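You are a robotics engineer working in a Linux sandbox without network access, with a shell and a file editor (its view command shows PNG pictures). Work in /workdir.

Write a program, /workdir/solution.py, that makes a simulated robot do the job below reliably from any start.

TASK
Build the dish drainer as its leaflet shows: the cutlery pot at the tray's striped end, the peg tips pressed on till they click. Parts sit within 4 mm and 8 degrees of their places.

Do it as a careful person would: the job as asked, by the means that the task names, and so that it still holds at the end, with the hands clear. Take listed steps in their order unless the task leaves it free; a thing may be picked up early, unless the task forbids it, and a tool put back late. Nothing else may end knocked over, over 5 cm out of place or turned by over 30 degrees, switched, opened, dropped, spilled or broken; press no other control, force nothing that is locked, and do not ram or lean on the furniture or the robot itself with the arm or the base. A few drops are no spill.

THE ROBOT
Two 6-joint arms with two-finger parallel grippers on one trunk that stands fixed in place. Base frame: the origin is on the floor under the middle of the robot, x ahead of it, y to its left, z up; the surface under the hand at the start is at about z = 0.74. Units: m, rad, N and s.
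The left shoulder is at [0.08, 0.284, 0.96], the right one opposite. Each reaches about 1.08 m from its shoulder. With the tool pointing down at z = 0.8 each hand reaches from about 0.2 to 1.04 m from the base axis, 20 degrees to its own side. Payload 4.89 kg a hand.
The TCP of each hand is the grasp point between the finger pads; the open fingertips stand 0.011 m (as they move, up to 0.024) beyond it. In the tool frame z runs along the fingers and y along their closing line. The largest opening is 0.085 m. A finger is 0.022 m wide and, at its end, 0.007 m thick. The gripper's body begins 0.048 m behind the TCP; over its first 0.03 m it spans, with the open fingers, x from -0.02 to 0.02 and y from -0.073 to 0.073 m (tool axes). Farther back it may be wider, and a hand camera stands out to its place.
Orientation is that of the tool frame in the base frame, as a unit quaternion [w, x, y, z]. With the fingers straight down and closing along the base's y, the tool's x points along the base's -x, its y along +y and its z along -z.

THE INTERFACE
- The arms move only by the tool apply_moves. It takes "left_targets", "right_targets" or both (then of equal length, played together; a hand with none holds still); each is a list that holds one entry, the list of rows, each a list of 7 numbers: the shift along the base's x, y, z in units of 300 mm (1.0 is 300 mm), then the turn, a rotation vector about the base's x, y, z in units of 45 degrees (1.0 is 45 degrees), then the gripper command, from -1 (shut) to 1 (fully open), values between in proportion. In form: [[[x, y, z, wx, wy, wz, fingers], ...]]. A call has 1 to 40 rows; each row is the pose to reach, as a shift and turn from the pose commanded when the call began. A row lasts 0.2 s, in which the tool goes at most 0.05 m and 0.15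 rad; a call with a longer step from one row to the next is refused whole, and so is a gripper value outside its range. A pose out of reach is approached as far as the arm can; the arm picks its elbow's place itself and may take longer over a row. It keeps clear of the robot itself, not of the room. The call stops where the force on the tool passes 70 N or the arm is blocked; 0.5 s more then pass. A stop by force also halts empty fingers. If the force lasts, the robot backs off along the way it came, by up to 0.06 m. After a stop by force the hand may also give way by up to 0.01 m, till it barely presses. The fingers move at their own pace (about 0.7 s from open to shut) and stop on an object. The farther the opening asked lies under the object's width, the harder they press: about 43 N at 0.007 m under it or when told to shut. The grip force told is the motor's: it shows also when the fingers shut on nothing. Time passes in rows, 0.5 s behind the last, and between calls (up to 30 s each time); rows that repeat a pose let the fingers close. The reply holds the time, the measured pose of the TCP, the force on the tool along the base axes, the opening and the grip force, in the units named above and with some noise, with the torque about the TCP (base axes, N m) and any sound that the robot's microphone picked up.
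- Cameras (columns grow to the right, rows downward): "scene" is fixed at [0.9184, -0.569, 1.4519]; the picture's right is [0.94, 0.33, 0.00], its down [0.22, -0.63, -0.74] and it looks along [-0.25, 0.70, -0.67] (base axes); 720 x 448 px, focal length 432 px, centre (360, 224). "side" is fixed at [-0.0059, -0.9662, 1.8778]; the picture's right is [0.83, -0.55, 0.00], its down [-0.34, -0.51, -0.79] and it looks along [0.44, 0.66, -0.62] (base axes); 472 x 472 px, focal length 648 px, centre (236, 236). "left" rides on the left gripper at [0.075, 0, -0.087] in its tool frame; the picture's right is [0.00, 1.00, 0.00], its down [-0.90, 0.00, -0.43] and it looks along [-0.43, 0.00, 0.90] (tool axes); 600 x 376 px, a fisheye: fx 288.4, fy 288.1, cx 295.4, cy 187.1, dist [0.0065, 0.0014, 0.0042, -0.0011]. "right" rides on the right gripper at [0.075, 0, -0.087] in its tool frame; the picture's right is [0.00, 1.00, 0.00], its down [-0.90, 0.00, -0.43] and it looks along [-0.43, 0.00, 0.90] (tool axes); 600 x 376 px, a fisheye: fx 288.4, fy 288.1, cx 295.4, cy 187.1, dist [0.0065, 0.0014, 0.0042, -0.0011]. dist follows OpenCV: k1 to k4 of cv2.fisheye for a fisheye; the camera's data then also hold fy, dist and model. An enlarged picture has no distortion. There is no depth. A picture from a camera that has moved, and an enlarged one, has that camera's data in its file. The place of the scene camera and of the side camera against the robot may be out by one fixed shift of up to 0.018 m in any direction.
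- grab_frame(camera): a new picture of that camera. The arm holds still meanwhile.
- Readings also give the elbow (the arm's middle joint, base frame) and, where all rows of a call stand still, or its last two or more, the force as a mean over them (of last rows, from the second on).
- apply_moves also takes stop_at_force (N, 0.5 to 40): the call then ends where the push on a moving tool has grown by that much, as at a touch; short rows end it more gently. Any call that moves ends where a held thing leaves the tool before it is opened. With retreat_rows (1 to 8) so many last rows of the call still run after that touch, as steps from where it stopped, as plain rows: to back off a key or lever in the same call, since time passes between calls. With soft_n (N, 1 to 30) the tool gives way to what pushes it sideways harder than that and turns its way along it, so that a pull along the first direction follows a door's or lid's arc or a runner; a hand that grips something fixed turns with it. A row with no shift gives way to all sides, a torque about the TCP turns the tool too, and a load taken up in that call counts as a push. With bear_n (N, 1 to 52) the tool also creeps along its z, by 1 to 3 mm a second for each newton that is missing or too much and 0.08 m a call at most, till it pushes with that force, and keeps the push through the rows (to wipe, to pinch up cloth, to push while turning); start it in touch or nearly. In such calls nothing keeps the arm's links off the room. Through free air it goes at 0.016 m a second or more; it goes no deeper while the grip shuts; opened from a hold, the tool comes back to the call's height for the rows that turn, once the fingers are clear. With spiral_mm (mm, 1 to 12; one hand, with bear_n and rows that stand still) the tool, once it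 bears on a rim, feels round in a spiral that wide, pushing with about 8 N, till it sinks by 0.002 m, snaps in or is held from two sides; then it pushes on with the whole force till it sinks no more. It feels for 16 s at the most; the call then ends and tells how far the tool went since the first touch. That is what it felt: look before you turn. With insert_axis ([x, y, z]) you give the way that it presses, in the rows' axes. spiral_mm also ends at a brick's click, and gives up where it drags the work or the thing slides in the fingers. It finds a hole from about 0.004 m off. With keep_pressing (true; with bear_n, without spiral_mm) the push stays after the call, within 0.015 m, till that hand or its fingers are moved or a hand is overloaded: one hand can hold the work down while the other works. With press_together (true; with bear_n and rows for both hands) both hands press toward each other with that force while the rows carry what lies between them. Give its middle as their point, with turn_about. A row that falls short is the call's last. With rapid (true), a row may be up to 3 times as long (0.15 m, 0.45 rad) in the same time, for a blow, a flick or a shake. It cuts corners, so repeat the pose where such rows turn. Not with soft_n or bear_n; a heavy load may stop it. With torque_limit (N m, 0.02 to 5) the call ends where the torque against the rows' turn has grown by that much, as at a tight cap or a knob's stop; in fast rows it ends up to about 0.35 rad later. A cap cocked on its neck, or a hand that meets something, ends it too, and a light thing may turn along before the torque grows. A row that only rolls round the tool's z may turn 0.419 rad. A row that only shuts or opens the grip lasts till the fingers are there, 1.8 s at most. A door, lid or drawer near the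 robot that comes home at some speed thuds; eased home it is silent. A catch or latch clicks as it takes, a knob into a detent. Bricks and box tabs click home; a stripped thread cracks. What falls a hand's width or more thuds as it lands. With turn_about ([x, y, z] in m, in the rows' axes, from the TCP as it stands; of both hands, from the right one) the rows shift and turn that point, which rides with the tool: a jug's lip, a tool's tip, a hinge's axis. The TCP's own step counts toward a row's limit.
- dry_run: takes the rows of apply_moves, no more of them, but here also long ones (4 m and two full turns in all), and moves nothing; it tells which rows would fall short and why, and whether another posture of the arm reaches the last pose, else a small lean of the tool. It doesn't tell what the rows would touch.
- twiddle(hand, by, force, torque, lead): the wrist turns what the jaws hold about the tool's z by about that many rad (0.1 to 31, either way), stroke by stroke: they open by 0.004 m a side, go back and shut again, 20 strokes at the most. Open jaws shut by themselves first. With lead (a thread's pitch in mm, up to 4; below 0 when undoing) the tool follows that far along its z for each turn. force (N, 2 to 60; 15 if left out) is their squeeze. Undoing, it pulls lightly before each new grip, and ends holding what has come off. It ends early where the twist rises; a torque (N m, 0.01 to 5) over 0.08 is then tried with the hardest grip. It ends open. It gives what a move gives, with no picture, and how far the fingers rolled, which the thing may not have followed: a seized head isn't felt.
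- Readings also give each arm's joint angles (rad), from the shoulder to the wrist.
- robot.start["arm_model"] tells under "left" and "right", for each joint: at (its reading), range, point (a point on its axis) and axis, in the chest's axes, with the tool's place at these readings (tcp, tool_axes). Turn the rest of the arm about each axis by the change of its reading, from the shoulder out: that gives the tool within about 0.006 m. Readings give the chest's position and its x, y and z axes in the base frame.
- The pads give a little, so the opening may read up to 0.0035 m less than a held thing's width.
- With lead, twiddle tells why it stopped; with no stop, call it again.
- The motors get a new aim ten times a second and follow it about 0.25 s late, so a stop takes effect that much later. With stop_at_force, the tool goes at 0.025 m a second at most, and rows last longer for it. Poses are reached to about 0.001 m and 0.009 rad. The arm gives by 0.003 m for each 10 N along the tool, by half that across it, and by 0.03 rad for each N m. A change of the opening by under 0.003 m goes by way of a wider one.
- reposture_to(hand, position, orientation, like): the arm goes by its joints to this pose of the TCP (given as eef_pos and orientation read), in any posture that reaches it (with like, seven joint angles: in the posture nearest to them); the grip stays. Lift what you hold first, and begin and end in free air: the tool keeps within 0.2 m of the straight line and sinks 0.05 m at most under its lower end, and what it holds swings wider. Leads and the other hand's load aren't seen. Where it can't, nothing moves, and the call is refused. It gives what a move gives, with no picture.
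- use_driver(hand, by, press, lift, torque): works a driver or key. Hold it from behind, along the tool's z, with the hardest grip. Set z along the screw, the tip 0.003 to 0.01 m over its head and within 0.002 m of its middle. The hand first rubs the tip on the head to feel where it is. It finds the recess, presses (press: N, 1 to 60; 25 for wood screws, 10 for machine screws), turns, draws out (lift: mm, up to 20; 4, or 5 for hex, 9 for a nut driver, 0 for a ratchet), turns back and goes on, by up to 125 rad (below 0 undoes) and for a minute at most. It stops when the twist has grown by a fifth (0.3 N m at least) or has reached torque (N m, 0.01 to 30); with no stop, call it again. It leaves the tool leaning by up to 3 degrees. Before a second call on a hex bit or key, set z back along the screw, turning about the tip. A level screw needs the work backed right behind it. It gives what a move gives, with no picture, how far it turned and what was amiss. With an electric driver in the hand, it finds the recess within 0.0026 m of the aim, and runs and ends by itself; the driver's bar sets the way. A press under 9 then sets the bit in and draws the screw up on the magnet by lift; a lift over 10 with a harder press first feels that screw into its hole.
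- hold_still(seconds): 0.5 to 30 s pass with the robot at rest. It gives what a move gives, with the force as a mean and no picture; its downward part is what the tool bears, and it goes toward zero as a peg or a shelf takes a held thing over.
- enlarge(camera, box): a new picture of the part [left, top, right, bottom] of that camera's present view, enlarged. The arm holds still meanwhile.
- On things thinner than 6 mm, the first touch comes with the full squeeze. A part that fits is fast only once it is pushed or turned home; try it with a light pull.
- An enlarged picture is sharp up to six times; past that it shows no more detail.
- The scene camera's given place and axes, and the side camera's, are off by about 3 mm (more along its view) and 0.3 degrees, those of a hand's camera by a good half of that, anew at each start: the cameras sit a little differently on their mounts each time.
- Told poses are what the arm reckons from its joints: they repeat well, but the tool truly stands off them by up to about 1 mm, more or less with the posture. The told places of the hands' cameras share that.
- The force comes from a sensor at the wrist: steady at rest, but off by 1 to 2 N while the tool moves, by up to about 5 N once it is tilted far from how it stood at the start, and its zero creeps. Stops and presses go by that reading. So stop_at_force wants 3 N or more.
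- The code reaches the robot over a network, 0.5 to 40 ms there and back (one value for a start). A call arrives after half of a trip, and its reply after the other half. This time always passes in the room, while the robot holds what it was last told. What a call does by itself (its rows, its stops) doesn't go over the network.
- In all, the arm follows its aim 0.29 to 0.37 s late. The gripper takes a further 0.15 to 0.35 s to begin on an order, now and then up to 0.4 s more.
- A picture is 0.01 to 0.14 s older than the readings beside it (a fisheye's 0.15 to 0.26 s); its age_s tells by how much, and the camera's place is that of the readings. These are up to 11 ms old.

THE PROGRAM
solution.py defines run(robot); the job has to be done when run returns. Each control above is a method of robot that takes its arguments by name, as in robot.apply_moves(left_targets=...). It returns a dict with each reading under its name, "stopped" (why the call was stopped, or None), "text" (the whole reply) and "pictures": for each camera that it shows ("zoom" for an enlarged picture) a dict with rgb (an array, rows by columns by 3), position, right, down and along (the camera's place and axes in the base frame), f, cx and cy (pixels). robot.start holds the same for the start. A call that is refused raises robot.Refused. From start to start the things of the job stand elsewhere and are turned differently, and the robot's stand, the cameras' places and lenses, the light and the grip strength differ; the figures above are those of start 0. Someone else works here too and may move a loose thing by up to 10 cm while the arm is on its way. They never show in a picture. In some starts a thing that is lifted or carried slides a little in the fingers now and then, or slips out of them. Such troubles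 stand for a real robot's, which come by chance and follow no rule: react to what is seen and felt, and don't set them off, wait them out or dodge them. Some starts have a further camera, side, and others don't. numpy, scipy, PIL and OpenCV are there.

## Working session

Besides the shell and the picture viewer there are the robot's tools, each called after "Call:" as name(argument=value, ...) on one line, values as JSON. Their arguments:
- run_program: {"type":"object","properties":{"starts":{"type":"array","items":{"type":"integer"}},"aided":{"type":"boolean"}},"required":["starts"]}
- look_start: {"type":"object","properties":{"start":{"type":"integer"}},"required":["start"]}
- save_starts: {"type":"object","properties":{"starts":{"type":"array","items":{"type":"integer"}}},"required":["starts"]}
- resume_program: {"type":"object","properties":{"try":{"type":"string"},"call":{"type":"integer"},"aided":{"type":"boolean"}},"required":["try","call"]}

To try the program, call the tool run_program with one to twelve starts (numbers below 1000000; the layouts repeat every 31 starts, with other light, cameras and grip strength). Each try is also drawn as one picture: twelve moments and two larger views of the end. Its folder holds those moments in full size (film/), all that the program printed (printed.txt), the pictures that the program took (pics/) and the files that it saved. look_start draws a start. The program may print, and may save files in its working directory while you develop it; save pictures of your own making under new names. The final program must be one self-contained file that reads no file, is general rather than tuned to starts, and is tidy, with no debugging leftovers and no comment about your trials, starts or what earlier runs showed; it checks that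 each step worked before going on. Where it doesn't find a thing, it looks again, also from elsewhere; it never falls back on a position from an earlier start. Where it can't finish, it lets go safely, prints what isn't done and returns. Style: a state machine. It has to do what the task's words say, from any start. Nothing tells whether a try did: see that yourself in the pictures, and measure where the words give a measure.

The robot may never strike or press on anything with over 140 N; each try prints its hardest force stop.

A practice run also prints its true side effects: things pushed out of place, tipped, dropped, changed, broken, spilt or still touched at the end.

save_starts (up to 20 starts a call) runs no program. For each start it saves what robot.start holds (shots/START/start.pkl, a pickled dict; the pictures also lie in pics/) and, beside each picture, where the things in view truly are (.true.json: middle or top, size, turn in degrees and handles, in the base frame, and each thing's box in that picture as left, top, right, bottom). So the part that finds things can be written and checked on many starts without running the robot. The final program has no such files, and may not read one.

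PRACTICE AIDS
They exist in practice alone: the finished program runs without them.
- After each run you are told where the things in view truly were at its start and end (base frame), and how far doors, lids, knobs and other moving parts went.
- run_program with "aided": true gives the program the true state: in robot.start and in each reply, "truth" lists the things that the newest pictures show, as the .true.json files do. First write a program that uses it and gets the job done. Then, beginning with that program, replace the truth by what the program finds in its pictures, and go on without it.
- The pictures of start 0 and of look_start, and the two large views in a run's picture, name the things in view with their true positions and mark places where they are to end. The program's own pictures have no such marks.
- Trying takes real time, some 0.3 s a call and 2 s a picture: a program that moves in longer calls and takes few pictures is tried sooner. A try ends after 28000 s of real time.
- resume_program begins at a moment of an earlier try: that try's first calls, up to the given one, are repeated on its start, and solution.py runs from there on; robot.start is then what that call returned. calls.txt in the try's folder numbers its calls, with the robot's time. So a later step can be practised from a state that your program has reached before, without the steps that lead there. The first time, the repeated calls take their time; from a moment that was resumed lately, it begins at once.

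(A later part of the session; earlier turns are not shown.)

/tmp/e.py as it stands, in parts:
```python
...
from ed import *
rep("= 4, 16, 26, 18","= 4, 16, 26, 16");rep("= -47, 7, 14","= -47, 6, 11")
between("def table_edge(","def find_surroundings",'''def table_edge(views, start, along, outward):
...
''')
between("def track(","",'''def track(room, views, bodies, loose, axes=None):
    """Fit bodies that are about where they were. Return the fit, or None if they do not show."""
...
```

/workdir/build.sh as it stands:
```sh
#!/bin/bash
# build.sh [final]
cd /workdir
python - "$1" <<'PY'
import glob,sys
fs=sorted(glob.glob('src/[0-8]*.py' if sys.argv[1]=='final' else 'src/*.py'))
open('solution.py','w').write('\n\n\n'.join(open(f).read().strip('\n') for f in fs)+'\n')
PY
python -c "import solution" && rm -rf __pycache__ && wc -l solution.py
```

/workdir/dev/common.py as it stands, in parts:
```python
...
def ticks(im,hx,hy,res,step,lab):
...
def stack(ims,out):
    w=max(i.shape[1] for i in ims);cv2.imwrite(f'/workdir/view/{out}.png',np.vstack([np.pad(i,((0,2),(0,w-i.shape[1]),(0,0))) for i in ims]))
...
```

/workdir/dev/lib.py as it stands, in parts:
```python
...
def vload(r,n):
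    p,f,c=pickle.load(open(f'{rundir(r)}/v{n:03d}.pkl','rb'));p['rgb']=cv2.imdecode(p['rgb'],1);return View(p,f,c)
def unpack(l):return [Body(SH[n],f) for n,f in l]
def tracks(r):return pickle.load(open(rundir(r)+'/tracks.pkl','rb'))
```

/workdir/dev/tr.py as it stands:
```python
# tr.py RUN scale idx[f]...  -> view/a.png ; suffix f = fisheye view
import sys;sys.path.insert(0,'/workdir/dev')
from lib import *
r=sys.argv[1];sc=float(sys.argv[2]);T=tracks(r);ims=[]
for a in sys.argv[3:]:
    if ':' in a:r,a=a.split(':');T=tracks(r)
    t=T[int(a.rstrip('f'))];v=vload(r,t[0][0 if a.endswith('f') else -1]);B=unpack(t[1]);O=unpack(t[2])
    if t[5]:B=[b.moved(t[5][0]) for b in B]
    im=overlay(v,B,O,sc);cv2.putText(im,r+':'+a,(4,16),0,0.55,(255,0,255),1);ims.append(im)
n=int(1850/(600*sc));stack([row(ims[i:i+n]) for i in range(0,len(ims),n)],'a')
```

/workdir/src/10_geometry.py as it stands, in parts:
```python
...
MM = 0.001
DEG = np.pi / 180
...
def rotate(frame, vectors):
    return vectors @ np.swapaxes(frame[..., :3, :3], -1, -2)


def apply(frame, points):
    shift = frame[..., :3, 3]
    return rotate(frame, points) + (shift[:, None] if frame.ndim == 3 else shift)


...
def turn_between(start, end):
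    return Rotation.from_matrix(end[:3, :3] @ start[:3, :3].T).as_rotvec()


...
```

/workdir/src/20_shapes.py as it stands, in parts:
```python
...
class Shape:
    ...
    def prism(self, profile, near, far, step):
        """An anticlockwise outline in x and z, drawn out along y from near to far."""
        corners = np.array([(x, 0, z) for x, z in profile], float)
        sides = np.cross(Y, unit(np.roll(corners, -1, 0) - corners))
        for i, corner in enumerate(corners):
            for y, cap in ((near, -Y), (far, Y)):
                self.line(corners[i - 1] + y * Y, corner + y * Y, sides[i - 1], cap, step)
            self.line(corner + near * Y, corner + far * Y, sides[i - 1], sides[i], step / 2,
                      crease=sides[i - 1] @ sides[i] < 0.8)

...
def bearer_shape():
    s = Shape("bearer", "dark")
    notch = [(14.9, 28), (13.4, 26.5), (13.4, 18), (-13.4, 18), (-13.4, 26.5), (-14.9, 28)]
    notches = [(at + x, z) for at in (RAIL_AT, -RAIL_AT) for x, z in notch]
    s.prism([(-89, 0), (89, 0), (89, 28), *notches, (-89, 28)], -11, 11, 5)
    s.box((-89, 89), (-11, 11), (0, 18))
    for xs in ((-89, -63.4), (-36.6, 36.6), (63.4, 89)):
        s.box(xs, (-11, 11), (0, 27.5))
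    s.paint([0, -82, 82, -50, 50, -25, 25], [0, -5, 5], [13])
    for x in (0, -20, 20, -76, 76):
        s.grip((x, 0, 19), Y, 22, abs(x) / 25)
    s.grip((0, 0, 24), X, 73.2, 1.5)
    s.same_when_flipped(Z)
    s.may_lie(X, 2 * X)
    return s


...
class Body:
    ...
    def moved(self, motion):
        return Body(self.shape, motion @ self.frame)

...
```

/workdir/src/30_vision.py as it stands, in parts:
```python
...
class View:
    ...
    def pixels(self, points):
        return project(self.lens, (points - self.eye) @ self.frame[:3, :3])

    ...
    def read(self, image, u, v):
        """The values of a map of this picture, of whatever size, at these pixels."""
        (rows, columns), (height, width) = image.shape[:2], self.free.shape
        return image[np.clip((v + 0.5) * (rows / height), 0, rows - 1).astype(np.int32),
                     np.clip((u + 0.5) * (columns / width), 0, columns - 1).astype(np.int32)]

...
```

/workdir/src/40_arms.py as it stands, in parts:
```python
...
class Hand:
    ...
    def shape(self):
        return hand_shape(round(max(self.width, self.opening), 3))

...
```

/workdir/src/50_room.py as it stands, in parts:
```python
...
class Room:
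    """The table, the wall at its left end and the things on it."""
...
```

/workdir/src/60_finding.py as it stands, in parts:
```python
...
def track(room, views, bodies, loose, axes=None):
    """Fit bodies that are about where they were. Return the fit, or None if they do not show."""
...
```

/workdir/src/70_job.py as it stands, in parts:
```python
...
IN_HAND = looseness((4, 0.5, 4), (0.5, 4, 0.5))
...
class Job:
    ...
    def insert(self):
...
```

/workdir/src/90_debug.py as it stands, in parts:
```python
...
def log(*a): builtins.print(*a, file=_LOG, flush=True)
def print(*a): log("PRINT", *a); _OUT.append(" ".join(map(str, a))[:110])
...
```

```bash
cd /workdir && cat > dev/ed.py <<'EOF'
# transactional edit helpers: nothing is written unless the whole script passes
import glob,atexit,sys
F={f:open(f).read() for f in sorted(glob.glob('/workdir/src/*.py'))};_bad=[]
_h=sys.excepthook
def _hook(*a):_bad.append(1);print('EDIT FAILED (nothing written):',str(a[1])[:300])
sys.excepthook=_hook
atexit.register(lambda:_bad or [open(f,'w').write(t) for f,t in F.items()])
def _hits(a):
    h=[f for f in F if a in F[f]];m=[f for f in h if 'debug' not in f];return m or h
def rep(a,b,count=1):
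    hits=_hits(a);n=sum(F[f].count(a) for f in hits)
    assert n>=1 and (count==0 or n==count),(n,a)
    for f in hits:F[f]=F[f].replace(a,b)
def between(a,z,b):
    hits=_hits(a);assert len(hits)==1,(hits,a)
    t=F[hits[0]];assert t.count(a)==1,a;i=t.index(a);assert not z or z in t[i+len(a):],('end',z);j=t.index(z,i+len(a)) if z else len(t);F[hits[0]]=t[:i]+b+t[j:]
EOF
python - <<'EOF'
t=open('/tmp/e.py').read();i=t.index('rep("= 4, 16');j=t.index('between("def track("');open('/tmp/e.py','w').write(t[:i]+t[j:])
EOF
python /tmp/e.py; ./build.sh; export OMP_NUM_THREADS=1 OPENBLAS_NUM_THREADS=1; (timeout 550 python dev/sim.py "(0,7,9)" > /tmp/o0 2>&1 & timeout 550 python dev/sim.py "(18,19,27)" > /tmp/o1 2>&1; wait); sort -n /tmp/o0 /tmp/o1 | cut -c1-250
```

```text
1438 solution.py
0 16 tray[-22.  -2.] bear:l30°c6 RELAY rail:l0°c0 RELAY rail:l0°c0 divi:r10°c2 9s
7 16 tray[-20.  -6.] bear:l30°c5 RELAY rail:l25°c9 divi:r30°c5 9s
9 16 tray[-20.  -3.] RELAY bear:l18°c7 RELAY rail:l0°c0 RELAY rail:l27°c11 long:r10°c2 divi:r38°c6 6s
18 16 tray[-18.   0.] bear:l10°c2 RELAY rail:l0°c0 divi:r10°c2 9s
19 16 tray[-22.  -7.] bear:l20°c5 RELAY rail:l15°c6 divi:r10°c2 7s
27 16 tray[-16.  -1.] bear:l20°c5 rail:r20°c7 RELAY rail:l0°c0 pot:r20°c4 divi:r30°c5 7s
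```

Call:
run_program(starts=[0,7,9,25,27,11], aided=true)

```text
start 0: the program ran to its end; ended at 649 s after 373 calls; force stops 0; side effects: none; picture: runs/008_start0/film.png
truly, at the start (base frame, m): enamel drainer tray middle [0.792, 0.153, 0.747], turned 160.0 degrees; notched bearer middle [0.704, 0.518, 0.754], turned -90.0 degrees; drilled rail middle [0.764, 0.352, 0.753], turned 10.0 degrees; notched bearer middle [0.778, 0.622, 0.754], turned -106.0 degrees; drilled rail middle [0.782, 0.437, 0.753], turned 1.0 degrees; short peg middle [0.702, -0.058, 0.784], turned -90.0 degrees; short peg middle [0.702, -0.106, 0.784], turned -90.0 degrees; short peg middle [0.752, -0.058, 0.784], turned -90.0 degrees; short peg middle [0.752, -0.106, 0.784], turned -90.0 degrees; short peg middle [0.802, -0.058, 0.784], turned -90.0 degrees; short peg middle [0.802, -0.106, 0.784], turned -90.0 degrees; long peg middle [0.852, -0.058, 0.806], turned -90.0 degrees; long peg middle [0.852, -0.106, 0.806], turned -90.0 degrees; cutlery pot middle [0.831, -0.222, 0.782], turned -88.0 degrees; pot divider middle [0.907, -0.082, 0.793], turned -90.0 degrees; peg tip middle [0.657, -0.155, 0.749], turned -156.0 degrees
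truly, at the end (base frame, m): enamel drainer tray middle [0.573, 0.132, 0.747], turned 161.0 degrees; notched bearer middle [0.673, 0.098, 0.758], turned -19.0 degrees; drilled rail middle [0.59, 0.179, 0.769], turned 161.0 degrees; notched bearer middle [0.474, 0.166, 0.758], turned 161.0 degrees; drilled rail middle [0.558, 0.085, 0.769], turned 161.0 degrees; short peg middle [0.618, 0.169, 0.806], turned -75.0 degrees; short peg middle [0.586, 0.076, 0.806], turned -75.0 degrees; short peg middle [0.661, 0.155, 0.806], turned -75.0 degrees; short peg middle [0.628, 0.06, 0.806], turned -75.0 degrees; short peg middle [0.703, 0.14, 0.806], turned -75.0 degrees; short peg middle [0.671, 0.045, 0.806], turned -75.0 degrees; long peg middle [0.547, 0.194, 0.828], turned -60.0 degrees; long peg middle [0.515, 0.1, 0.828], turned -60.0 degrees; cutlery pot middle [0.502, 0.157, 0.824], turned 162.0 degrees; pot divider middle [0.488, 0.162, 0.837], turned 162.0 degrees; peg tip middle [0.547, 0.194, 0.889], turned -125.0 degrees

seated 16 calls 373 848s {'grab': 121, 'appl': 562, 'enla': 120}

start 7: the program ran to its end; ended at 630 s after 371 calls; force stops 0; side effects: none; picture: runs/008_start7/film.png
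truly, at the start (base frame, m): enamel drainer tray middle [0.818, 0.086, 0.747], turned -103.0 degrees; notched bearer middle [0.826, 0.356, 0.754], turned 89.0 degrees; drilled rail middle [1.005, 0.127, 0.753], turned 97.0 degrees; notched bearer middle [0.698, 0.454, 0.754], turned 108.0 degrees; drilled rail middle [0.776, 0.291, 0.753], turned -3.0 degrees; short peg middle [0.752, -0.158, 0.784], turned -90.0 degrees; short peg middle [0.752, -0.206, 0.784], turned -90.0 degrees; short peg middle [0.802, -0.158, 0.784], turned -90.0 degrees; short peg middle [0.802, -0.206, 0.784], turned -90.0 degrees; short peg middle [0.852, -0.158, 0.784], turned -90.0 degrees; short peg middle [0.852, -0.206, 0.784], turned -90.0 degrees; long peg middle [0.902, -0.158, 0.806], turned -90.0 degrees; long peg middle [0.902, -0.206, 0.806], turned -90.0 degrees; cutlery pot middle [0.931, -0.315, 0.782], turned -70.0 degrees; pot divider middle [0.957, -0.182, 0.793], turned -90.0 degrees; peg tip middle [0.674, -0.188, 0.749], turned -144.0 degrees
truly, at the end (base frame, m): enamel drainer tray middle [0.619, 0.027, 0.747], turned -103.0 degrees; notched bearer middle [0.596, -0.076, 0.758], turned 77.0 degrees; drilled rail middle [0.667, 0.015, 0.769], turned -102.0 degrees; notched bearer middle [0.642, 0.129, 0.758], turned 77.0 degrees; drilled rail middle [0.57, 0.036, 0.769], turned -103.0 degrees; short peg middle [0.577, 0.066, 0.806], turned -75.0 degrees; short peg middle [0.674, 0.045, 0.806], turned -60.0 degrees; short peg middle [0.587, 0.11, 0.806], turned -75.0 degrees; short peg middle [0.684, 0.088, 0.806], turned -60.0 degrees; short peg middle [0.596, 0.153, 0.806], turned -75.0 degrees; short peg middle [0.693, 0.132, 0.806], turned -34.0 degrees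; long peg middle [0.56, -0.008, 0.828], turned -75.0 degrees; long peg middle [0.658, -0.029, 0.828], turned -75.0 degrees; cutlery pot middle [0.603, -0.048, 0.824], turned -102.0 degrees; pot divider middle [0.6, -0.064, 0.837], turned 78.0 degrees; peg tip middle [0.56, -0.008, 0.889], turned -129.0 degrees
Setback in insert: the bearer stopped 4 mm too high.
Setback in insert: the short peg stopped 14 mm too high.
seated 16 calls 371 787s {'grab': 116, 'appl': 515, 'enla': 102}

start 9: the program ran to its end; ended at 785 s after 432 calls; force stops 0; side effects: none; picture: runs/008_start9/film.png
truly, at the start (base frame, m): enamel drainer tray middle [0.811, 0.089, 0.747], turned 172.0 degrees; notched bearer middle [0.808, 0.397, 0.754], turned 88.0 degrees; drilled rail middle [0.842, 0.341, 0.753], turned -4.0 degrees; notched bearer middle [1.028, 0.484, 0.754], turned 75.0 degrees; drilled rail middle [0.784, 0.57, 0.753], turned 169.0 degrees; short peg middle [0.752, -0.108, 0.784], turned -90.0 degrees; short peg middle [0.752, -0.156, 0.784], turned -90.0 degrees; short peg middle [0.802, -0.108, 0.784], turned -90.0 degrees; short peg middle [0.802, -0.156, 0.784], turned -90.0 degrees; short peg middle [0.852, -0.108, 0.784], turned -90.0 degrees; short peg middle [0.852, -0.156, 0.784], turned -90.0 degrees; long peg middle [0.902, -0.108, 0.806], turned -90.0 degrees; long peg middle [0.902, -0.156, 0.806], turned -90.0 degrees; cutlery pot middle [0.891, -0.259, 0.782], turned 150.0 degrees; pot divider middle [0.957, -0.132, 0.793], turned -90.0 degrees; peg tip middle [0.664, -0.165, 0.749], turned 66.0 degrees
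truly, at the end (base frame, m): enamel drainer tray middle [0.611, 0.059, 0.747], turned 173.0 degrees; notched bearer middle [0.715, 0.045, 0.758], turned -8.0 degrees; drilled rail middle [0.617, 0.108, 0.769], turned 172.0 degrees; notched bearer middle [0.506, 0.073, 0.758], turned -8.0 degrees; drilled rail middle [0.604, 0.009, 0.769], turned 172.0 degrees; short peg middle [0.647, 0.104, 0.806], turned -75.0 degrees; short peg middle [0.634, 0.005, 0.806], turned -76.0 degrees; short peg middle [0.691, 0.098, 0.806], turned -75.0 degrees; short peg middle [0.678, -0.001, 0.806], turned -75.0 degrees; short peg middle [0.736, 0.092, 0.806], turned -75.0 degrees; short peg middle [0.722, -0.007, 0.806], turned -90.0 degrees; long peg middle [0.573, 0.115, 0.828], turned -75.0 degrees; long peg middle [0.559, 0.016, 0.828], turned -75.0 degrees; cutlery pot middle [0.536, 0.069, 0.824], turned 172.0 degrees; pot divider middle [0.521, 0.071, 0.837], turned 172.0 degrees; peg tip middle [0.573, 0.115, 0.889], turned 81.0 degrees
Setback in release: the tray is not where it was.
Setback in release: the tray is not where it was.
Setback in release: the tray is not where it was.
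seated 16 calls 432 948s {'grab': 132, 'appl': 629, 'enla': 108}

start 25: the program ran to its end; ended at 180 s after 80 calls; force stops 0; side effects: dd bearer1 is still touched; picture: runs/008_start25/film.png
truly, at the start (base frame, m): enamel drainer tray middle [0.884, 0.062, 0.747], turned -152.0 degrees; notched bearer middle [0.916, 0.4, 0.754], turned -85.0 degrees; drilled rail middle [0.904, 0.26, 0.753], turned 2.0 degrees; notched bearer middle [0.955, 0.489, 0.754], turned 115.0 degrees; drilled rail middle [0.93, 0.342, 0.753], turned -1.0 degrees; short peg middle [0.802, -0.158, 0.784], turned -90.0 degrees; short peg middle [0.802, -0.206, 0.784], turned -90.0 degrees; short peg middle [0.852, -0.158, 0.784], turned -90.0 degrees; short peg middle [0.852, -0.206, 0.784], turned -90.0 degrees; short peg middle [0.902, -0.158, 0.784], turned -90.0 degrees; short peg middle [0.902, -0.206, 0.784], turned -90.0 degrees; long peg middle [0.952, -0.158, 0.806], turned -90.0 degrees; long peg middle [0.952, -0.206, 0.806], turned -90.0 degrees; cutlery pot middle [0.94, -0.324, 0.782], turned -6.0 degrees; pot divider middle [1.007, -0.182, 0.793], turned -90.0 degrees; peg tip middle [0.689, -0.204, 0.749], turned -165.0 degrees
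truly, at the end (base frame, m): enamel drainer tray middle [0.683, -0.047, 0.747], turned -152.0 degrees; notched bearer middle [0.842, 0.179, 0.751], turned -105.0 degrees; drilled rail middle [0.904, 0.26, 0.753], turned 2.0 degrees; notched bearer middle [0.467, 0.28, 1.277], turned 90.0 degrees; drilled rail middle [0.93, 0.342, 0.753], turned -1.0 degrees; short peg middle [0.802, -0.158, 0.784], turned -90.0 degrees; short peg middle [0.802, -0.206, 0.784], turned -90.0 degrees; short peg middle [0.852, -0.158, 0.784], turned -90.0 degrees; short peg middle [0.852, -0.206, 0.784], turned -90.0 degrees; short peg middle [0.902, -0.158, 0.784], turned -90.0 degrees; short peg middle [0.902, -0.206, 0.784], turned -90.0 degrees; long peg middle [0.952, -0.158, 0.806], turned -90.0 degrees; long peg middle [0.952, -0.206, 0.806], turned -90.0 degrees; cutlery pot middle [0.94, -0.324, 0.782], turned -6.0 degrees; pot divider middle [1.007, -0.182, 0.793], turned -90.0 degrees; peg tip middle [0.689, -0.204, 0.749], turned -165.0 degrees
Setback in carry: the left arm was stopped: stopped in row 14 (left hand): the held thing left the tool; the c
Setback in carry: the bearer does not show in the hand.
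Setback in carry: the bearer does not show in the hand.
Setback in carry: the bearer does not show in the hand.
seated 0 calls 80 237s {'grab': 46, 'appl': 132, 'enla': 35}

start 27: the program ran to its end; ended at 625 s after 365 calls; force stops 0; side effects: none; picture: runs/008_start27/film.png
truly, at the start (base frame, m): enamel drainer tray middle [0.789, 0.06, 0.747], turned 153.0 degrees; notched bearer middle [0.938, 0.36, 0.754], turned -113.0 degrees; drilled rail middle [0.875, 0.255, 0.753], turned 0.0 degrees; notched bearer middle [0.728, 0.481, 0.754], turned 117.0 degrees; drilled rail middle [0.651, 0.327, 0.753], turned 6.0 degrees; short peg middle [0.752, -0.158, 0.784], turned -90.0 degrees; short peg middle [0.752, -0.206, 0.784], turned -90.0 degrees; short peg middle [0.802, -0.158, 0.784], turned -90.0 degrees; short peg middle [0.802, -0.206, 0.784], turned -90.0 degrees; short peg middle [0.852, -0.158, 0.784], turned -90.0 degrees; short peg middle [0.852, -0.206, 0.784], turned -90.0 degrees; long peg middle [0.902, -0.158, 0.806], turned -90.0 degrees; long peg middle [0.902, -0.206, 0.806], turned -90.0 degrees; cutlery pot middle [1.011, -0.325, 0.782], turned -90.0 degrees; pot divider middle [0.957, -0.182, 0.793], turned -90.0 degrees; peg tip middle [0.646, -0.2, 0.749], turned -8.0 degrees
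truly, at the end (base frame, m): enamel drainer tray middle [0.629, 0.051, 0.747], turned 153.0 degrees; notched bearer middle [0.536, 0.098, 0.758], turned -27.0 degrees; drilled rail middle [0.607, 0.006, 0.769], turned 153.0 degrees; notched bearer middle [0.724, 0.004, 0.758], turned 153.0 degrees; drilled rail middle [0.652, 0.096, 0.769], turned 154.0 degrees; short peg middle [0.68, 0.082, 0.806], turned -75.0 degrees; short peg middle [0.634, -0.007, 0.806], turned -60.0 degrees; short peg middle [0.72, 0.062, 0.806], turned -75.0 degrees; short peg middle [0.674, -0.028, 0.806], turned -75.0 degrees; short peg middle [0.76, 0.043, 0.806], turned -75.0 degrees; short peg middle [0.715, -0.048, 0.806], turned -75.0 degrees; long peg middle [0.612, 0.116, 0.828], turned -76.0 degrees; long peg middle [0.567, 0.027, 0.828], turned -59.0 degrees; cutlery pot middle [0.562, 0.084, 0.824], turned 153.0 degrees; pot divider middle [0.548, 0.092, 0.837], turned -27.0 degrees; peg tip middle [0.612, 0.116, 0.889], turned 7.0 degrees

seated 16 calls 365 823s {'grab': 113, 'appl': 550, 'enla': 117}

start 11: the program ran to its end; ended at 623 s after 352 calls; force stops 0; side effects: none; picture: runs/008_start11/film.png
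truly, at the start (base frame, m): enamel drainer tray middle [0.732, 0.156, 0.747], turned -137.0 degrees; notched bearer middle [0.676, 0.533, 0.754], turned 76.0 degrees; drilled rail middle [0.741, 0.371, 0.753], turned 6.0 degrees; notched bearer middle [0.771, 0.647, 0.754], turned -100.0 degrees; drilled rail middle [0.689, 0.451, 0.753], turned -171.0 degrees; short peg middle [0.652, -0.058, 0.784], turned -90.0 degrees; short peg middle [0.652, -0.106, 0.784], turned -90.0 degrees; short peg middle [0.702, -0.058, 0.784], turned -90.0 degrees; short peg middle [0.702, -0.106, 0.784], turned -90.0 degrees; short peg middle [0.752, -0.058, 0.784], turned -90.0 degrees; short peg middle [0.752, -0.106, 0.784], turned -90.0 degrees; long peg middle [0.802, -0.058, 0.806], turned -90.0 degrees; long peg middle [0.802, -0.106, 0.806], turned -90.0 degrees; cutlery pot middle [0.875, -0.205, 0.782], turned -79.0 degrees; pot divider middle [0.857, -0.082, 0.793], turned -90.0 degrees; peg tip middle [0.593, -0.146, 0.749], turned 139.0 degrees
truly, at the end (base frame, m): enamel drainer tray middle [0.531, 0.124, 0.747], turned -137.0 degrees; notched bearer middle [0.608, 0.195, 0.758], turned 43.0 degrees; drilled rail middle [0.497, 0.161, 0.769], turned -137.0 degrees; notched bearer middle [0.455, 0.052, 0.758], turned -137.0 degrees; drilled rail middle [0.565, 0.087, 0.769], turned -137.0 degrees; short peg middle [0.519, 0.181, 0.806], turned -60.0 degrees; short peg middle [0.587, 0.108, 0.806], turned -75.0 degrees; short peg middle [0.552, 0.211, 0.806], turned -60.0 degrees; short peg middle [0.619, 0.138, 0.806], turned -75.0 degrees; short peg middle [0.585, 0.242, 0.806], turned -60.0 degrees; short peg middle [0.652, 0.169, 0.806], turned -76.0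 degrees; long peg middle [0.464, 0.13, 0.828], turned -60.0 degrees; long peg middle [0.532, 0.056, 0.828], turned -75.0 degrees; cutlery pot middle [0.476, 0.073, 0.824], turned -137.0 degrees; pot divider middle [0.464, 0.062, 0.837], turned -138.0 degrees; peg tip middle [0.464, 0.13, 0.889], turned 169.0 degrees
Setback in insert: the short peg stopped 13 mm too high.
seated 16 calls 352 852s {'grab': 127, 'appl': 554, 'enla': 111}
```

```bash
cd /workdir; cat > dev/lg <<'EOF'
#!/bin/bash
# lg START before after [pattern]
d=$(ls -d /workdir/runs/*_start$1 | tail -1)
grep -B${2:-6} -A${3:-2} -E "${4:-PRINT}" $d/log.txt | sed -E 's/ +/ /g;s/\[ /[/g;s/ \]/]/g;s/track//;s/share //;s/stopped in row ([0-9]+) \([a-z]+ hand\): the force on the tool changed.*/FORCESTOP \1/;s/; the commanded.*//;s/-0\.([] ])/0\1/g;s/\.([] ])/\1/g' | cut -c1-${W:-140}
EOF
chmod +x dev/lg; dev/lg 25 13 32 "PRINT.*left the" | grep -v "g0$"; python dev/tr.py 25 0.75 2 3 4 5
```

```text
 #1 v16 tray(1) 1.00 n299 d[0.6 0.6 0.1] t[0 0 0.3] -> [683.2 -46.5 740.5] r[-151.9 0 0]
CHOOSE 
 plan bearer left cost 0.1 grip [0 0 19] tilt 0 relay False 0.0s goal [775.8 3 744.5] r[-61.9 0 0]
APPROACH bearer
 #2 v18 bearer(1) 0.86 n366 d[0.8 1 0.1] t[0 0 -0.2] -> [915.9 400.5 741.2] r[-174.9 0 0]
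GRASP bearer
 c46 t102 l n4 [915.7 400.6 775.1] F [-0.5 0.7 0.2] w22.1 g44
 c47 t104 l n7 [915.7 400.7 805] F [-0.1 0 -1.5] w22.1 g44
CARRY bearer
 c48 t108 l n22 [812.4 117.4 865.1] F [0 0.7 -0.5] w0.0 g35 stopped in row 14 (left hand): the held thing left the tool
PRINT Setback in carry: the left arm was stopped: stopped in row 14 (left hand): the held thing left the tool
RECOVER bearer
SURVEY bearer
 find v24 bearer True [844.5 192.3 752.2] r[-14.8 0 90] 2.7s
 room 0.7406975075650708 0.596 0.482
CHOOSE 
 plan bearer left cost 8.0 grip [76 0 19] tilt 30 relay False 0.1s goal [775.8 3 744.5] r[-61.9 0 0]
APPROACH bearer
 #3 v26 bearer(1) 0.87 n342 d[0.1 -0.2 -0.1] t[0 0 -0.3] -> [954.5 489 740.9] r[-155.4 0 0]
GRASP bearer
 c71 t160 l n4 [879 453.5 772.5] F [0 1.2 -1] w22.1 g44
 c72 t162 l n7 [878.6 453.9 802.7] F [0.8 0.7 -1.5] w22.1 g44
CARRY bearer
 c73 t168 l n22 [736.2 56.3 881] F [0.3 0.7 0.3] w22.1 g44
 #4 v27 bearer(1) None
PRINT Setback in carry: the bearer does not show in the hand.
RECOVER bearer
CARRY bearer
 c75 t170 l n8 [736.2 56.4 880.8] F [0.4 1 -0.2] w22.1 g44
```

View /workdir/view/a.png

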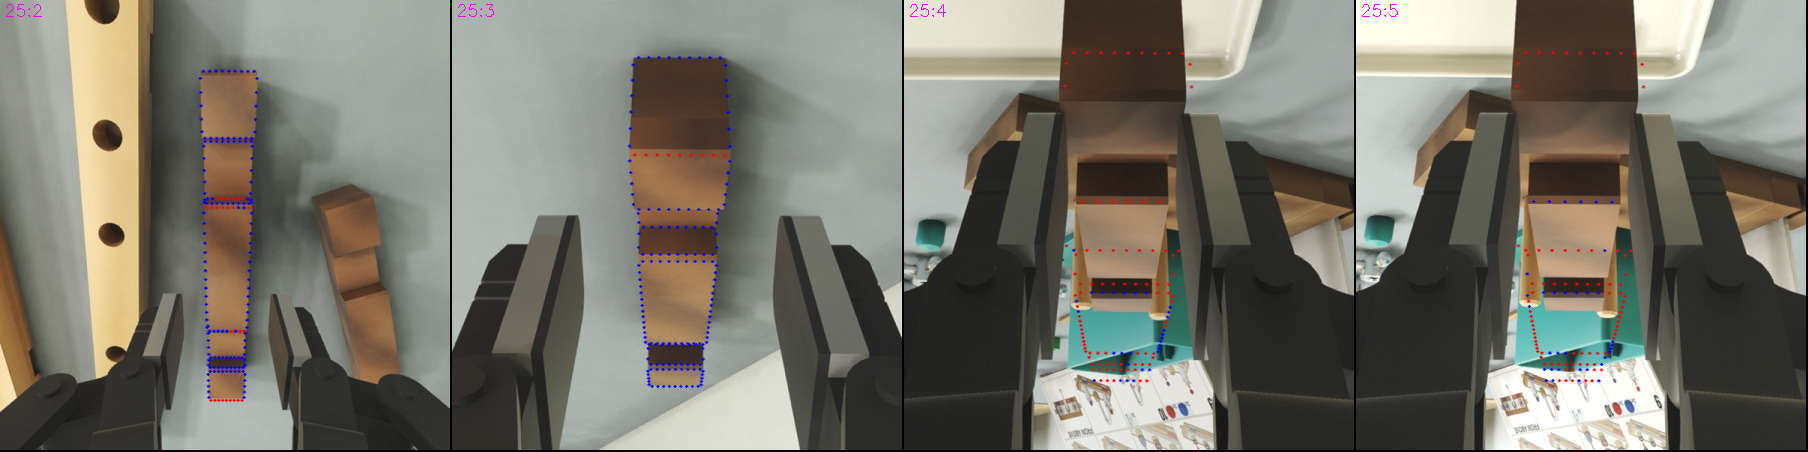

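```bash
cd /workdir && cat > dev/st.py <<'EOF'
# in-hand movements and low shares over runs
import re,sys,glob,numpy as np
def vec(s):return np.array(s.split(),float)
for d in sorted(glob.glob('/workdir/runs/%s_start*'%sys.argv[1])):
    st='';plan='';first=False;o=[]
    for l in open(d+'/log.txt'):
        if l[0].isupper() and not l.startswith('PRINT'):st=l.split()[0];first=True
        m=re.search(r'plan .* grip \[(.*?)\] tilt (\d+)',l)
        if m:plan='g%d t%s'%(vec(m[1])[0],m[2])
        m=re.search(r'track#(\d+) v\d+ (.*)\((\d+)\) (None|share (\S+) n(\d+) d\[(.*?)\] t\[(.*?)\])',l)
        if m:
            if m[4]=='None':o.append(f'#{m[1]} {st[:3]} {m[2]} NONE');continue
            dd,t=np.linalg.norm(vec(m[7])),np.linalg.norm(vec(m[8]))
            if float(m[5])<float(sys.argv[2]) or dd>float(sys.argv[3]) or t>1.5:o.append(f'#{m[1]} {st[:3]} {m[2]} {m[5]} d{dd:.1f} t{t:.1f}'+(' '+plan if st=='CARRY' and first else ''))
            first=False
    print(d.split('start')[1]+':',' | '.join(o))
EOF
python dev/st.py 008 0.75 2; dev/lg 7 9 0; dev/lg 11 6 0;
```

```text
0: #3 CAR bearer 0.93 d2.7 t0.1 g0 t0 | #7 APP bearer 0.91 d2.2 t0.2 | #8 CAR bearer 0.79 d4.7 t0.4 g0 t30
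11: #4 CAR tray 0.91 d2.0 t0.1 | #8 CAR bearer 0.96 d3.4 t0.3 g0 t30 | #9 CAR tray 0.90 d2.5 t0.1 | #51 REL tray 0.74 d0.7 t0.1 | #57 REL tray 0.70 d0.5 t0.1 | #85 REL tray 0.63 d0.4 t0.1 | #102 REL tray 0.70 d0.3 t0.0 | #107 CAR tray 0.69 d0.5 t0.1
25: #4 CAR bearer NONE | #5 CAR bearer NONE | #6 CAR bearer NONE
27: #63 CAR divider 0.69 d7.1 t0.6 g0 t30
7: #3 CAR bearer 0.84 d2.8 t2.0 g0 t30 | #5 CAR bearer 0.76 d2.8 t0.2 g0 t30 | #7 REL tray 0.64 d0.5 t0.0 | #8 REL bearer 0.70 d0.2 t0.0 | #26 CAR bearer 0.72 d0.1 t0.5
9: #0 APP tray 0.99 d2.1 t0.1 | #7 APP bearer 0.91 d3.0 t0.0 | #8 SET bearer 0.96 d2.8 t0.5 | #23 APP rail 0.98 d2.0 t0.2 | #24 SET rail 0.79 d3.4 t0.3 | #25 APP rail 0.78 d3.8 t0.1 | #26 CAR rail 0.98 d5.1 t0.4 g0 t0 | #44 REL tray NONE | #56 REL tray NONE | #61 REL tray NONE | #65 CAR tray 0.65 d2.2 t0.2
CARRY bearer
 c48 t106 l n19 [595.2 91.4 836.4] F [-0.8 -3.2 -2.6] w22.0 g44
 #3 v19 bearer(1) 0.84 n133 d[-0.2 0.4 2.8] t[-0.4 -1.9 -0.4] -> [602.1 89.5 807] r[-12.7 -2 0]
 #4 v21 tray(1) 0.99 n204 d[-0.5 -0.2 0] t[0 0 0] -> [618.5 27 740.1] r[-102.6 0 0]
INSERT bearer
 c52 t108 l n8 [636.1 131.5 788.7] F [-1.3 -2.8 -2.4] w22.0 g44
 c53 t110 l n8 stop_a=5 [635.5 131 779.9] F [-1.2 -2.5 1.1] w22.0 g44
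 c54 t112 l n4 stop_a=10 [635.7 130.7 777.9] F [-0.5 -2.8 0.3] w22.0 g44 FORCESTOP 4
 c55 t114 l n7 [635.5 130.8 802.9] F [-1.1 -3 -2.1] w22.0 g44
PRINT Setback in insert: the bearer stopped 4 mm too high.
--
CARRY short peg
 c278 t486 r n16 [694.3 44.6 887.5] F [-1.2 -1.2 0.1] w12.0 g43
 #79 v103 short peg(1) 0.92 n87 d[-0.2 0.3 0] t[0.1 0 0] -> [694.5 45 803.6] r[0.1 0 0.2]
 #80 v105 tray(12) 0.96 n879 d[-0.1 -0.1 0.5] t[0 0 -0.1] -> [618.4 26.4 740.3] r[-102.3 0 0]
 #81 v105 rail(1) 1.00 n274 d[0 -0.1 0] t[0 0 -0.1] -> [667.8 15.2 757.6] r[-102.6 0 0.1]
INSERT short peg
 c282 t488 r n6 [673.6 43.8 872] F [-0.3 0.2 0.6] w12.0 g44
 c283 t490 r n8 stop_a=5 [674.1 44.7 865.8] F [0.2 -0.2 0.9] w12.0 g44 FORCESTOP 8
 c284 t492 r n6 [674.1 44.8 886.9] F [0.3 0 0.2] w12.0 g43
PRINT Setback in insert: the short peg stopped 14 mm too high.
 #97 v119 tray(15) 0.84 n730 d[0.1 -0.3 0.4] t[0 0 0] -> [531 123.2 739.6] r[-137.8 0 0]
 #98 v119 rail(1) 1.00 n122 d[0.1 -0.1 0] t[0 0 0.1] -> [497.6 160.3 757.6] r[-137.2 0.2 0]
INSERT short peg
 c319 t564 r n6 [585.8 242.4 873.2] F [0.9 0.1 -0.2] w12.0 g23
 c320 t566 r n8 stop_a=5 [585.8 241.7 865.4] F [1.3 1 1] w12.0 g23 FORCESTOP 8
 c321 t568 r n6 [585.9 242.3 888.3] F [1 0.1 -0.4] w12.0 g23
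PRINT Setback in insert: the short peg stopped 13 mm too high.
```

```bash
cd /workdir && python dev/tr.py 0 0.75 3 8 7:3 7 27:63 9:26 44 56; dev/lg 0 0 0 "#(3|8) "; dev/lg 27 0 7 "#63 ";dev/lg 9 0 0 "#26 "
```

```text
 #3 v19 bearer(1) 0.93 n125 d[-0.1 0.1 -2.7] t[0.1 -0.1 0] -> [632.6 137.3 832] r[-109.4 0.2 -0.3]
--
 #8 v26 bearer(1) 0.79 n183 d[4.3 -1.7 -0.6] t[0 0.3 -0.2] -> [478.8 164.6 774.7] r[-109.4 0 -0.3]
 #63 v86 divider(1) 0.69 n20 d[-1 0.3 -7] t[0.3 0.5 0.1] -> [586 53.9 879.9] r[153.1 -0.8 -0.2]
 #64 v88 tray(10) 0.92 n1026 d[0.2 -0.3 -0.1] t[0 0 0.1] -> [629.5 50.7 739.6] r[153.2 0 0]
 #65 v88 pot(1) 0.99 n448 d[0 0 0.1] t[0 0 0.1] -> [548.1 92.4 781.5] r[153.2 0.1 -0.2]
INSERT divider
 c249 t447 r n7 [554.9 87.8 983.6] F [-0.7 0.2 0.7] w4.0 g35
 c250 t449 r n8 stop_a=5 [554.9 88 972] F [-0.9 0.1 0.8] w4.0 g34
 c251 t453 r n17 stop_a=10 [555 88.1 897.9] F [-1.1 -0.4 0.7] w4.0 g34
 OFF [0.3 -0.4 -1.5] r[-0.1 -0.3 -0.2]
 #26 v52 rail(1) 0.98 n91 d[3.4 -1.1 -3.7] t[0.1 0.2 0.3] -> [626.9 88.2 909.2] r[172.8 -0.2 -0.1]
```

View /workdir/view/a.png

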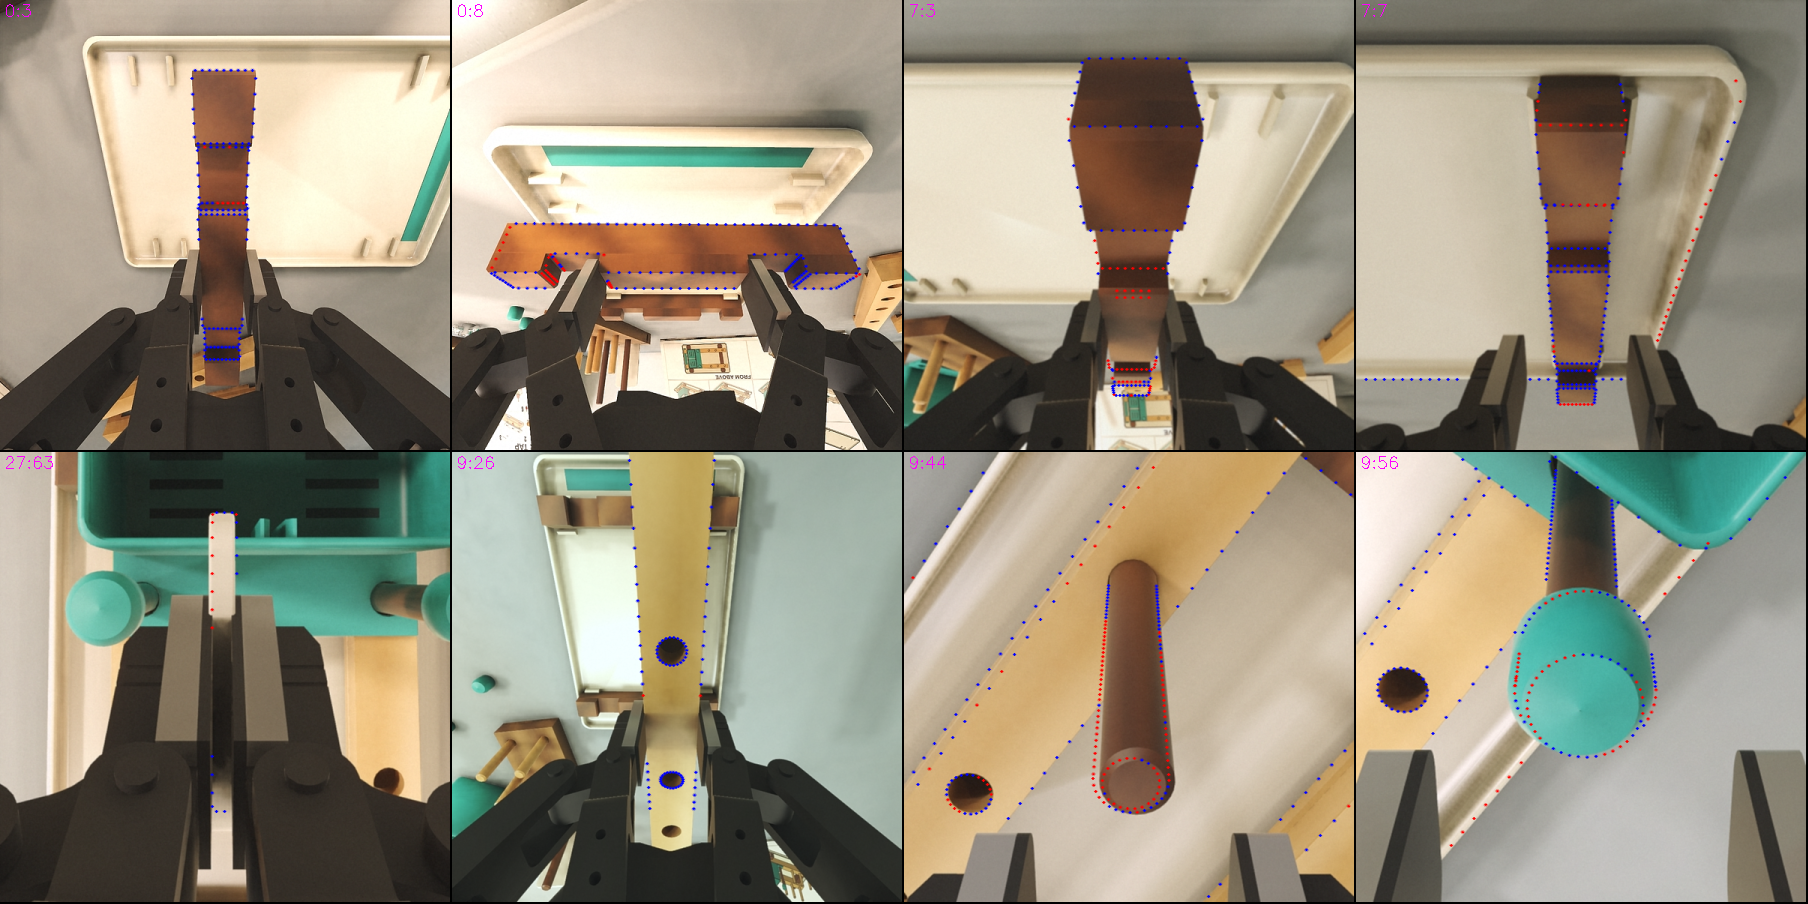

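```bash
cd /workdir && cat >> dev/lib.py <<'EOF'
def face(v,frame,o,ex,ey,hx,hy,res):
    xs=np.arange(-hx,hx+res/2,res);ys=np.arange(hy,-hy-res/2,-res);A,B=np.meshgrid(xs,ys)
    P=apply(frame,((np.array(o)+A.reshape(-1,1)*ex+B.reshape(-1,1)*ey)*MM));u,w=v.pixels(P)
    return ticks(cv2.remap(v.lens['rgb'],np.float32(u).reshape(A.shape),np.float32(w).reshape(A.shape),cv2.INTER_CUBIC)[:,:,::-1].copy(),hx*MM,hy*MM,res*MM,0.002,5)
def tracked(r,i):
    t=tracks(r)[i];return vload(r,t[0][-1]),unpack(t[1])[0].moved(t[5][0])
EOF
cat > /tmp/t.py <<'EOF'
import sys,time;sys.path.insert(0,'/workdir/dev')
from lib import *
ims=[]
g=lambda im:(255*(im/255.)**0.6).astype(np.uint8)
for r,i in(('0',7),('11',7)):
    v,b=tracked(r,i);e=apply(inv(b.frame),v.eye);print(e*1000)
    ims.append(g(face(v,b.frame,(0,11*np.sign(e[1]),14),X,Z,96,20,0.11)))
    if r=='0':ims.append(g(face(v,b.frame,(0,0,28),X,Y,96,14,0.11)))
v,b=tracked('25',3);print(apply(inv(b.frame),v.eye)*1000);ims.append(g(face(v,b.frame,(0,0,28),X,Y,96,14,0.11)))
stack(ims,'a')
EOF
python /tmp/t.py
```

```text
[   0.58 -138.27  109.97]
[  -0.55 -137.14  112.81]
[215.7    1.73 112.23]
```

View /workdir/view/a.png

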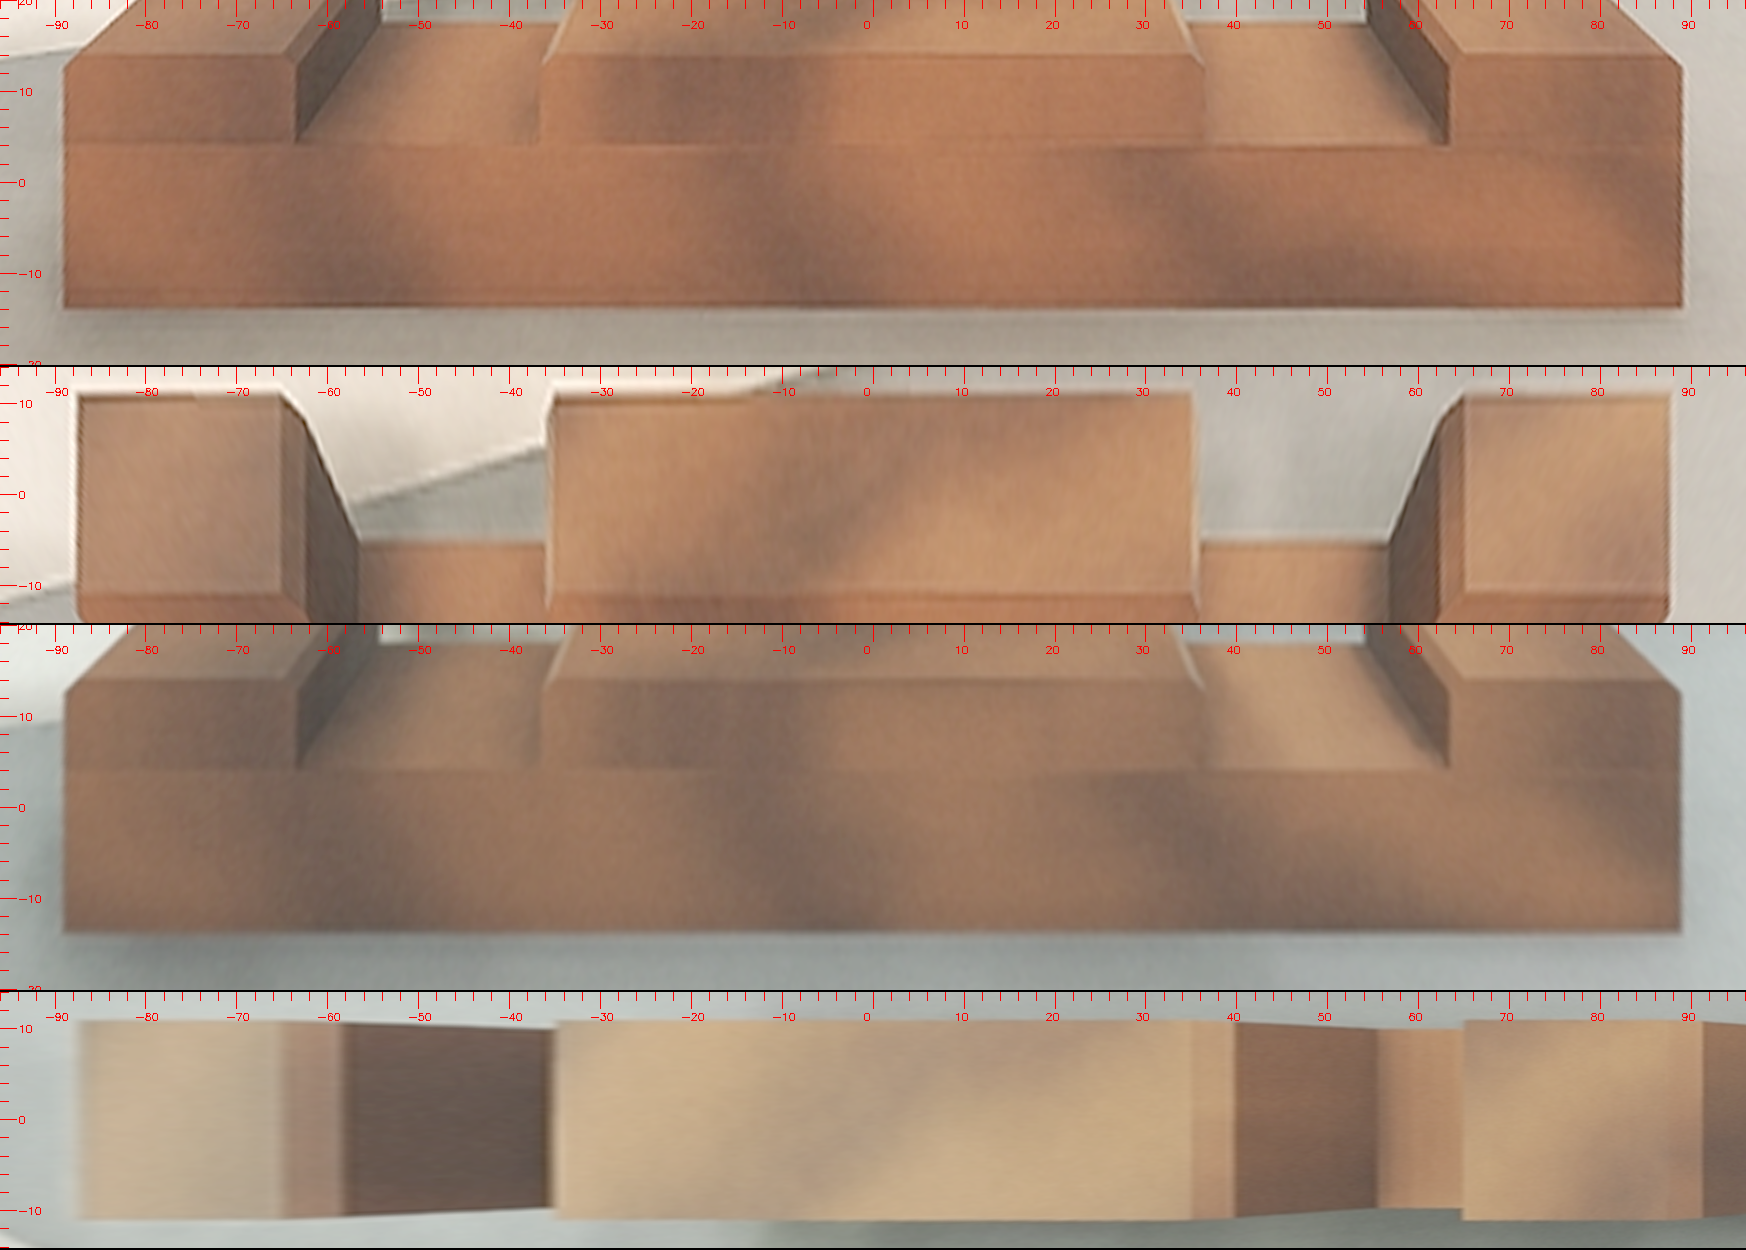

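```bash
cd /workdir && cat > /tmp/e.py <<'EOF'
import sys;sys.path.insert(0,'/workdir/dev')
from ed import *
rep("(89, 28), *notches, (-89, 28)]","(89, 26.5), (87.5, 28), *notches, (-87.5, 28), (-89, 26.5)]")
rep("crease=sides[i - 1] @ sides[i] < 0.8)","crease=sides[i - 1] @ sides[i] < 0.8 and sides[i - 1, 2] * sides[i, 2] < 0.5)")
EOF
python /tmp/e.py; cat > /tmp/t3.py <<'EOF'
import sys,time;sys.path.insert(0,'/workdir/dev')
from lib import *
from collections import defaultdict
D=defaultdict(list)
for r in sys.argv[1:]:
    for i,t in enumerate(tracks(r)):
        if not(len(t[0])==1 and t[4]):continue
        R=Room();B=unpack(t[1]);R.bodies=unpack(t[2])+B;ax=t[4][0];f=track(R,[vload(r,t[0][0])],B,IN_HAND,ax)
        if f is None:print(r,i,'none');continue
        m=inv(ax)@f.motion@ax;foot=rotate(inv(ax),(f.motion@B[0].frame-B[0].frame)[:3,3])
        D[B[0].shape.name].append(np.r_[m[:3,3]*1000,turn_between(np.eye(4),m)/DEG,foot*1000,f.share])
        if norm(foot)>0.002:print(r,i,B[0].shape.name,D[B[0].shape.name][-1])
for k,v in D.items():print(k,len(v),'mean',np.mean(v,0),'\n      std',np.std(v,0))
EOF
python /tmp/t3.py 0 7 9 11 27
```

```text
0 3 bearer [-0.    0.11  2.64  0.01 -0.08 -0.   -0.03  0.11  2.64  0.91]
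0 8 bearer [-2.94 -0.38  1.69  0.28  0.1   0.14 -2.92 -0.43  1.68  0.85]
7 5 bearer [ 1.07  0.25  2.84  0.01  0.4  -0.03  1.17  0.24  2.78  0.98]
9 26 rail [-3.49 -0.66  3.71 -0.11  0.25 -0.28 -3.41 -0.63  3.7   0.98]
11 8 bearer [-2.58 -0.46  1.84  0.22 -0.06  0.22 -2.61 -0.47  1.86  0.97]
27 63 divider [-2.97 -0.22  6.32  0.01  0.58 -0.06 -2.16 -0.19  6.77  0.69]
bearer 11 mean [-0.42  0.01  0.78  0.06  0.06  0.06 -0.41  0.01  0.77  0.92] 
      std [1.17 0.29 1.16 0.11 0.13 0.13 1.18 0.3  1.15 0.05]
rail 10 mean [-0.44  0.04  0.48  0.01  0.01  0.02 -0.44  0.04  0.48  1.  ] 
      std [1.03 0.31 1.08 0.05 0.15 0.12 1.   0.3  1.08 0.01]
long peg 10 mean [-0.14  0.27  0.03  0.04  0.03 -0.   -0.09  0.2   0.02  0.95] 
      std [0.21 0.21 0.25 0.09 0.1  0.   0.21 0.22 0.24 0.03]
pot 5 mean [-0.04  0.21 -0.2  -0.07 -0.    0.02 -0.04  0.29 -0.19  0.98] 
      std [0.18 0.16 0.27 0.1  0.13 0.04 0.11 0.26 0.26 0.01]
tip 10 mean [-0.05  0.01 -0.35 -0.01 -0.12  0.   -0.08  0.01 -0.35  0.97] 
      std [0.21 0.17 0.33 0.01 0.1  0.   0.21 0.16 0.33 0.01]
divider 5 mean [-0.59 -0.04  0.99 -0.02  0.28  0.02 -0.15  0.04  1.05  0.92] 
      std [1.34 0.25 2.71 0.07 0.43 0.12 1.04 0.33 2.89 0.12]
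short peg 32 mean [-0.23  0.02  0.28 -0.01  0.08  0.   -0.13  0.03  0.28  0.94] 
      std [0.21 0.24 0.19 0.11 0.07 0.   0.17 0.27 0.19 0.04]
```

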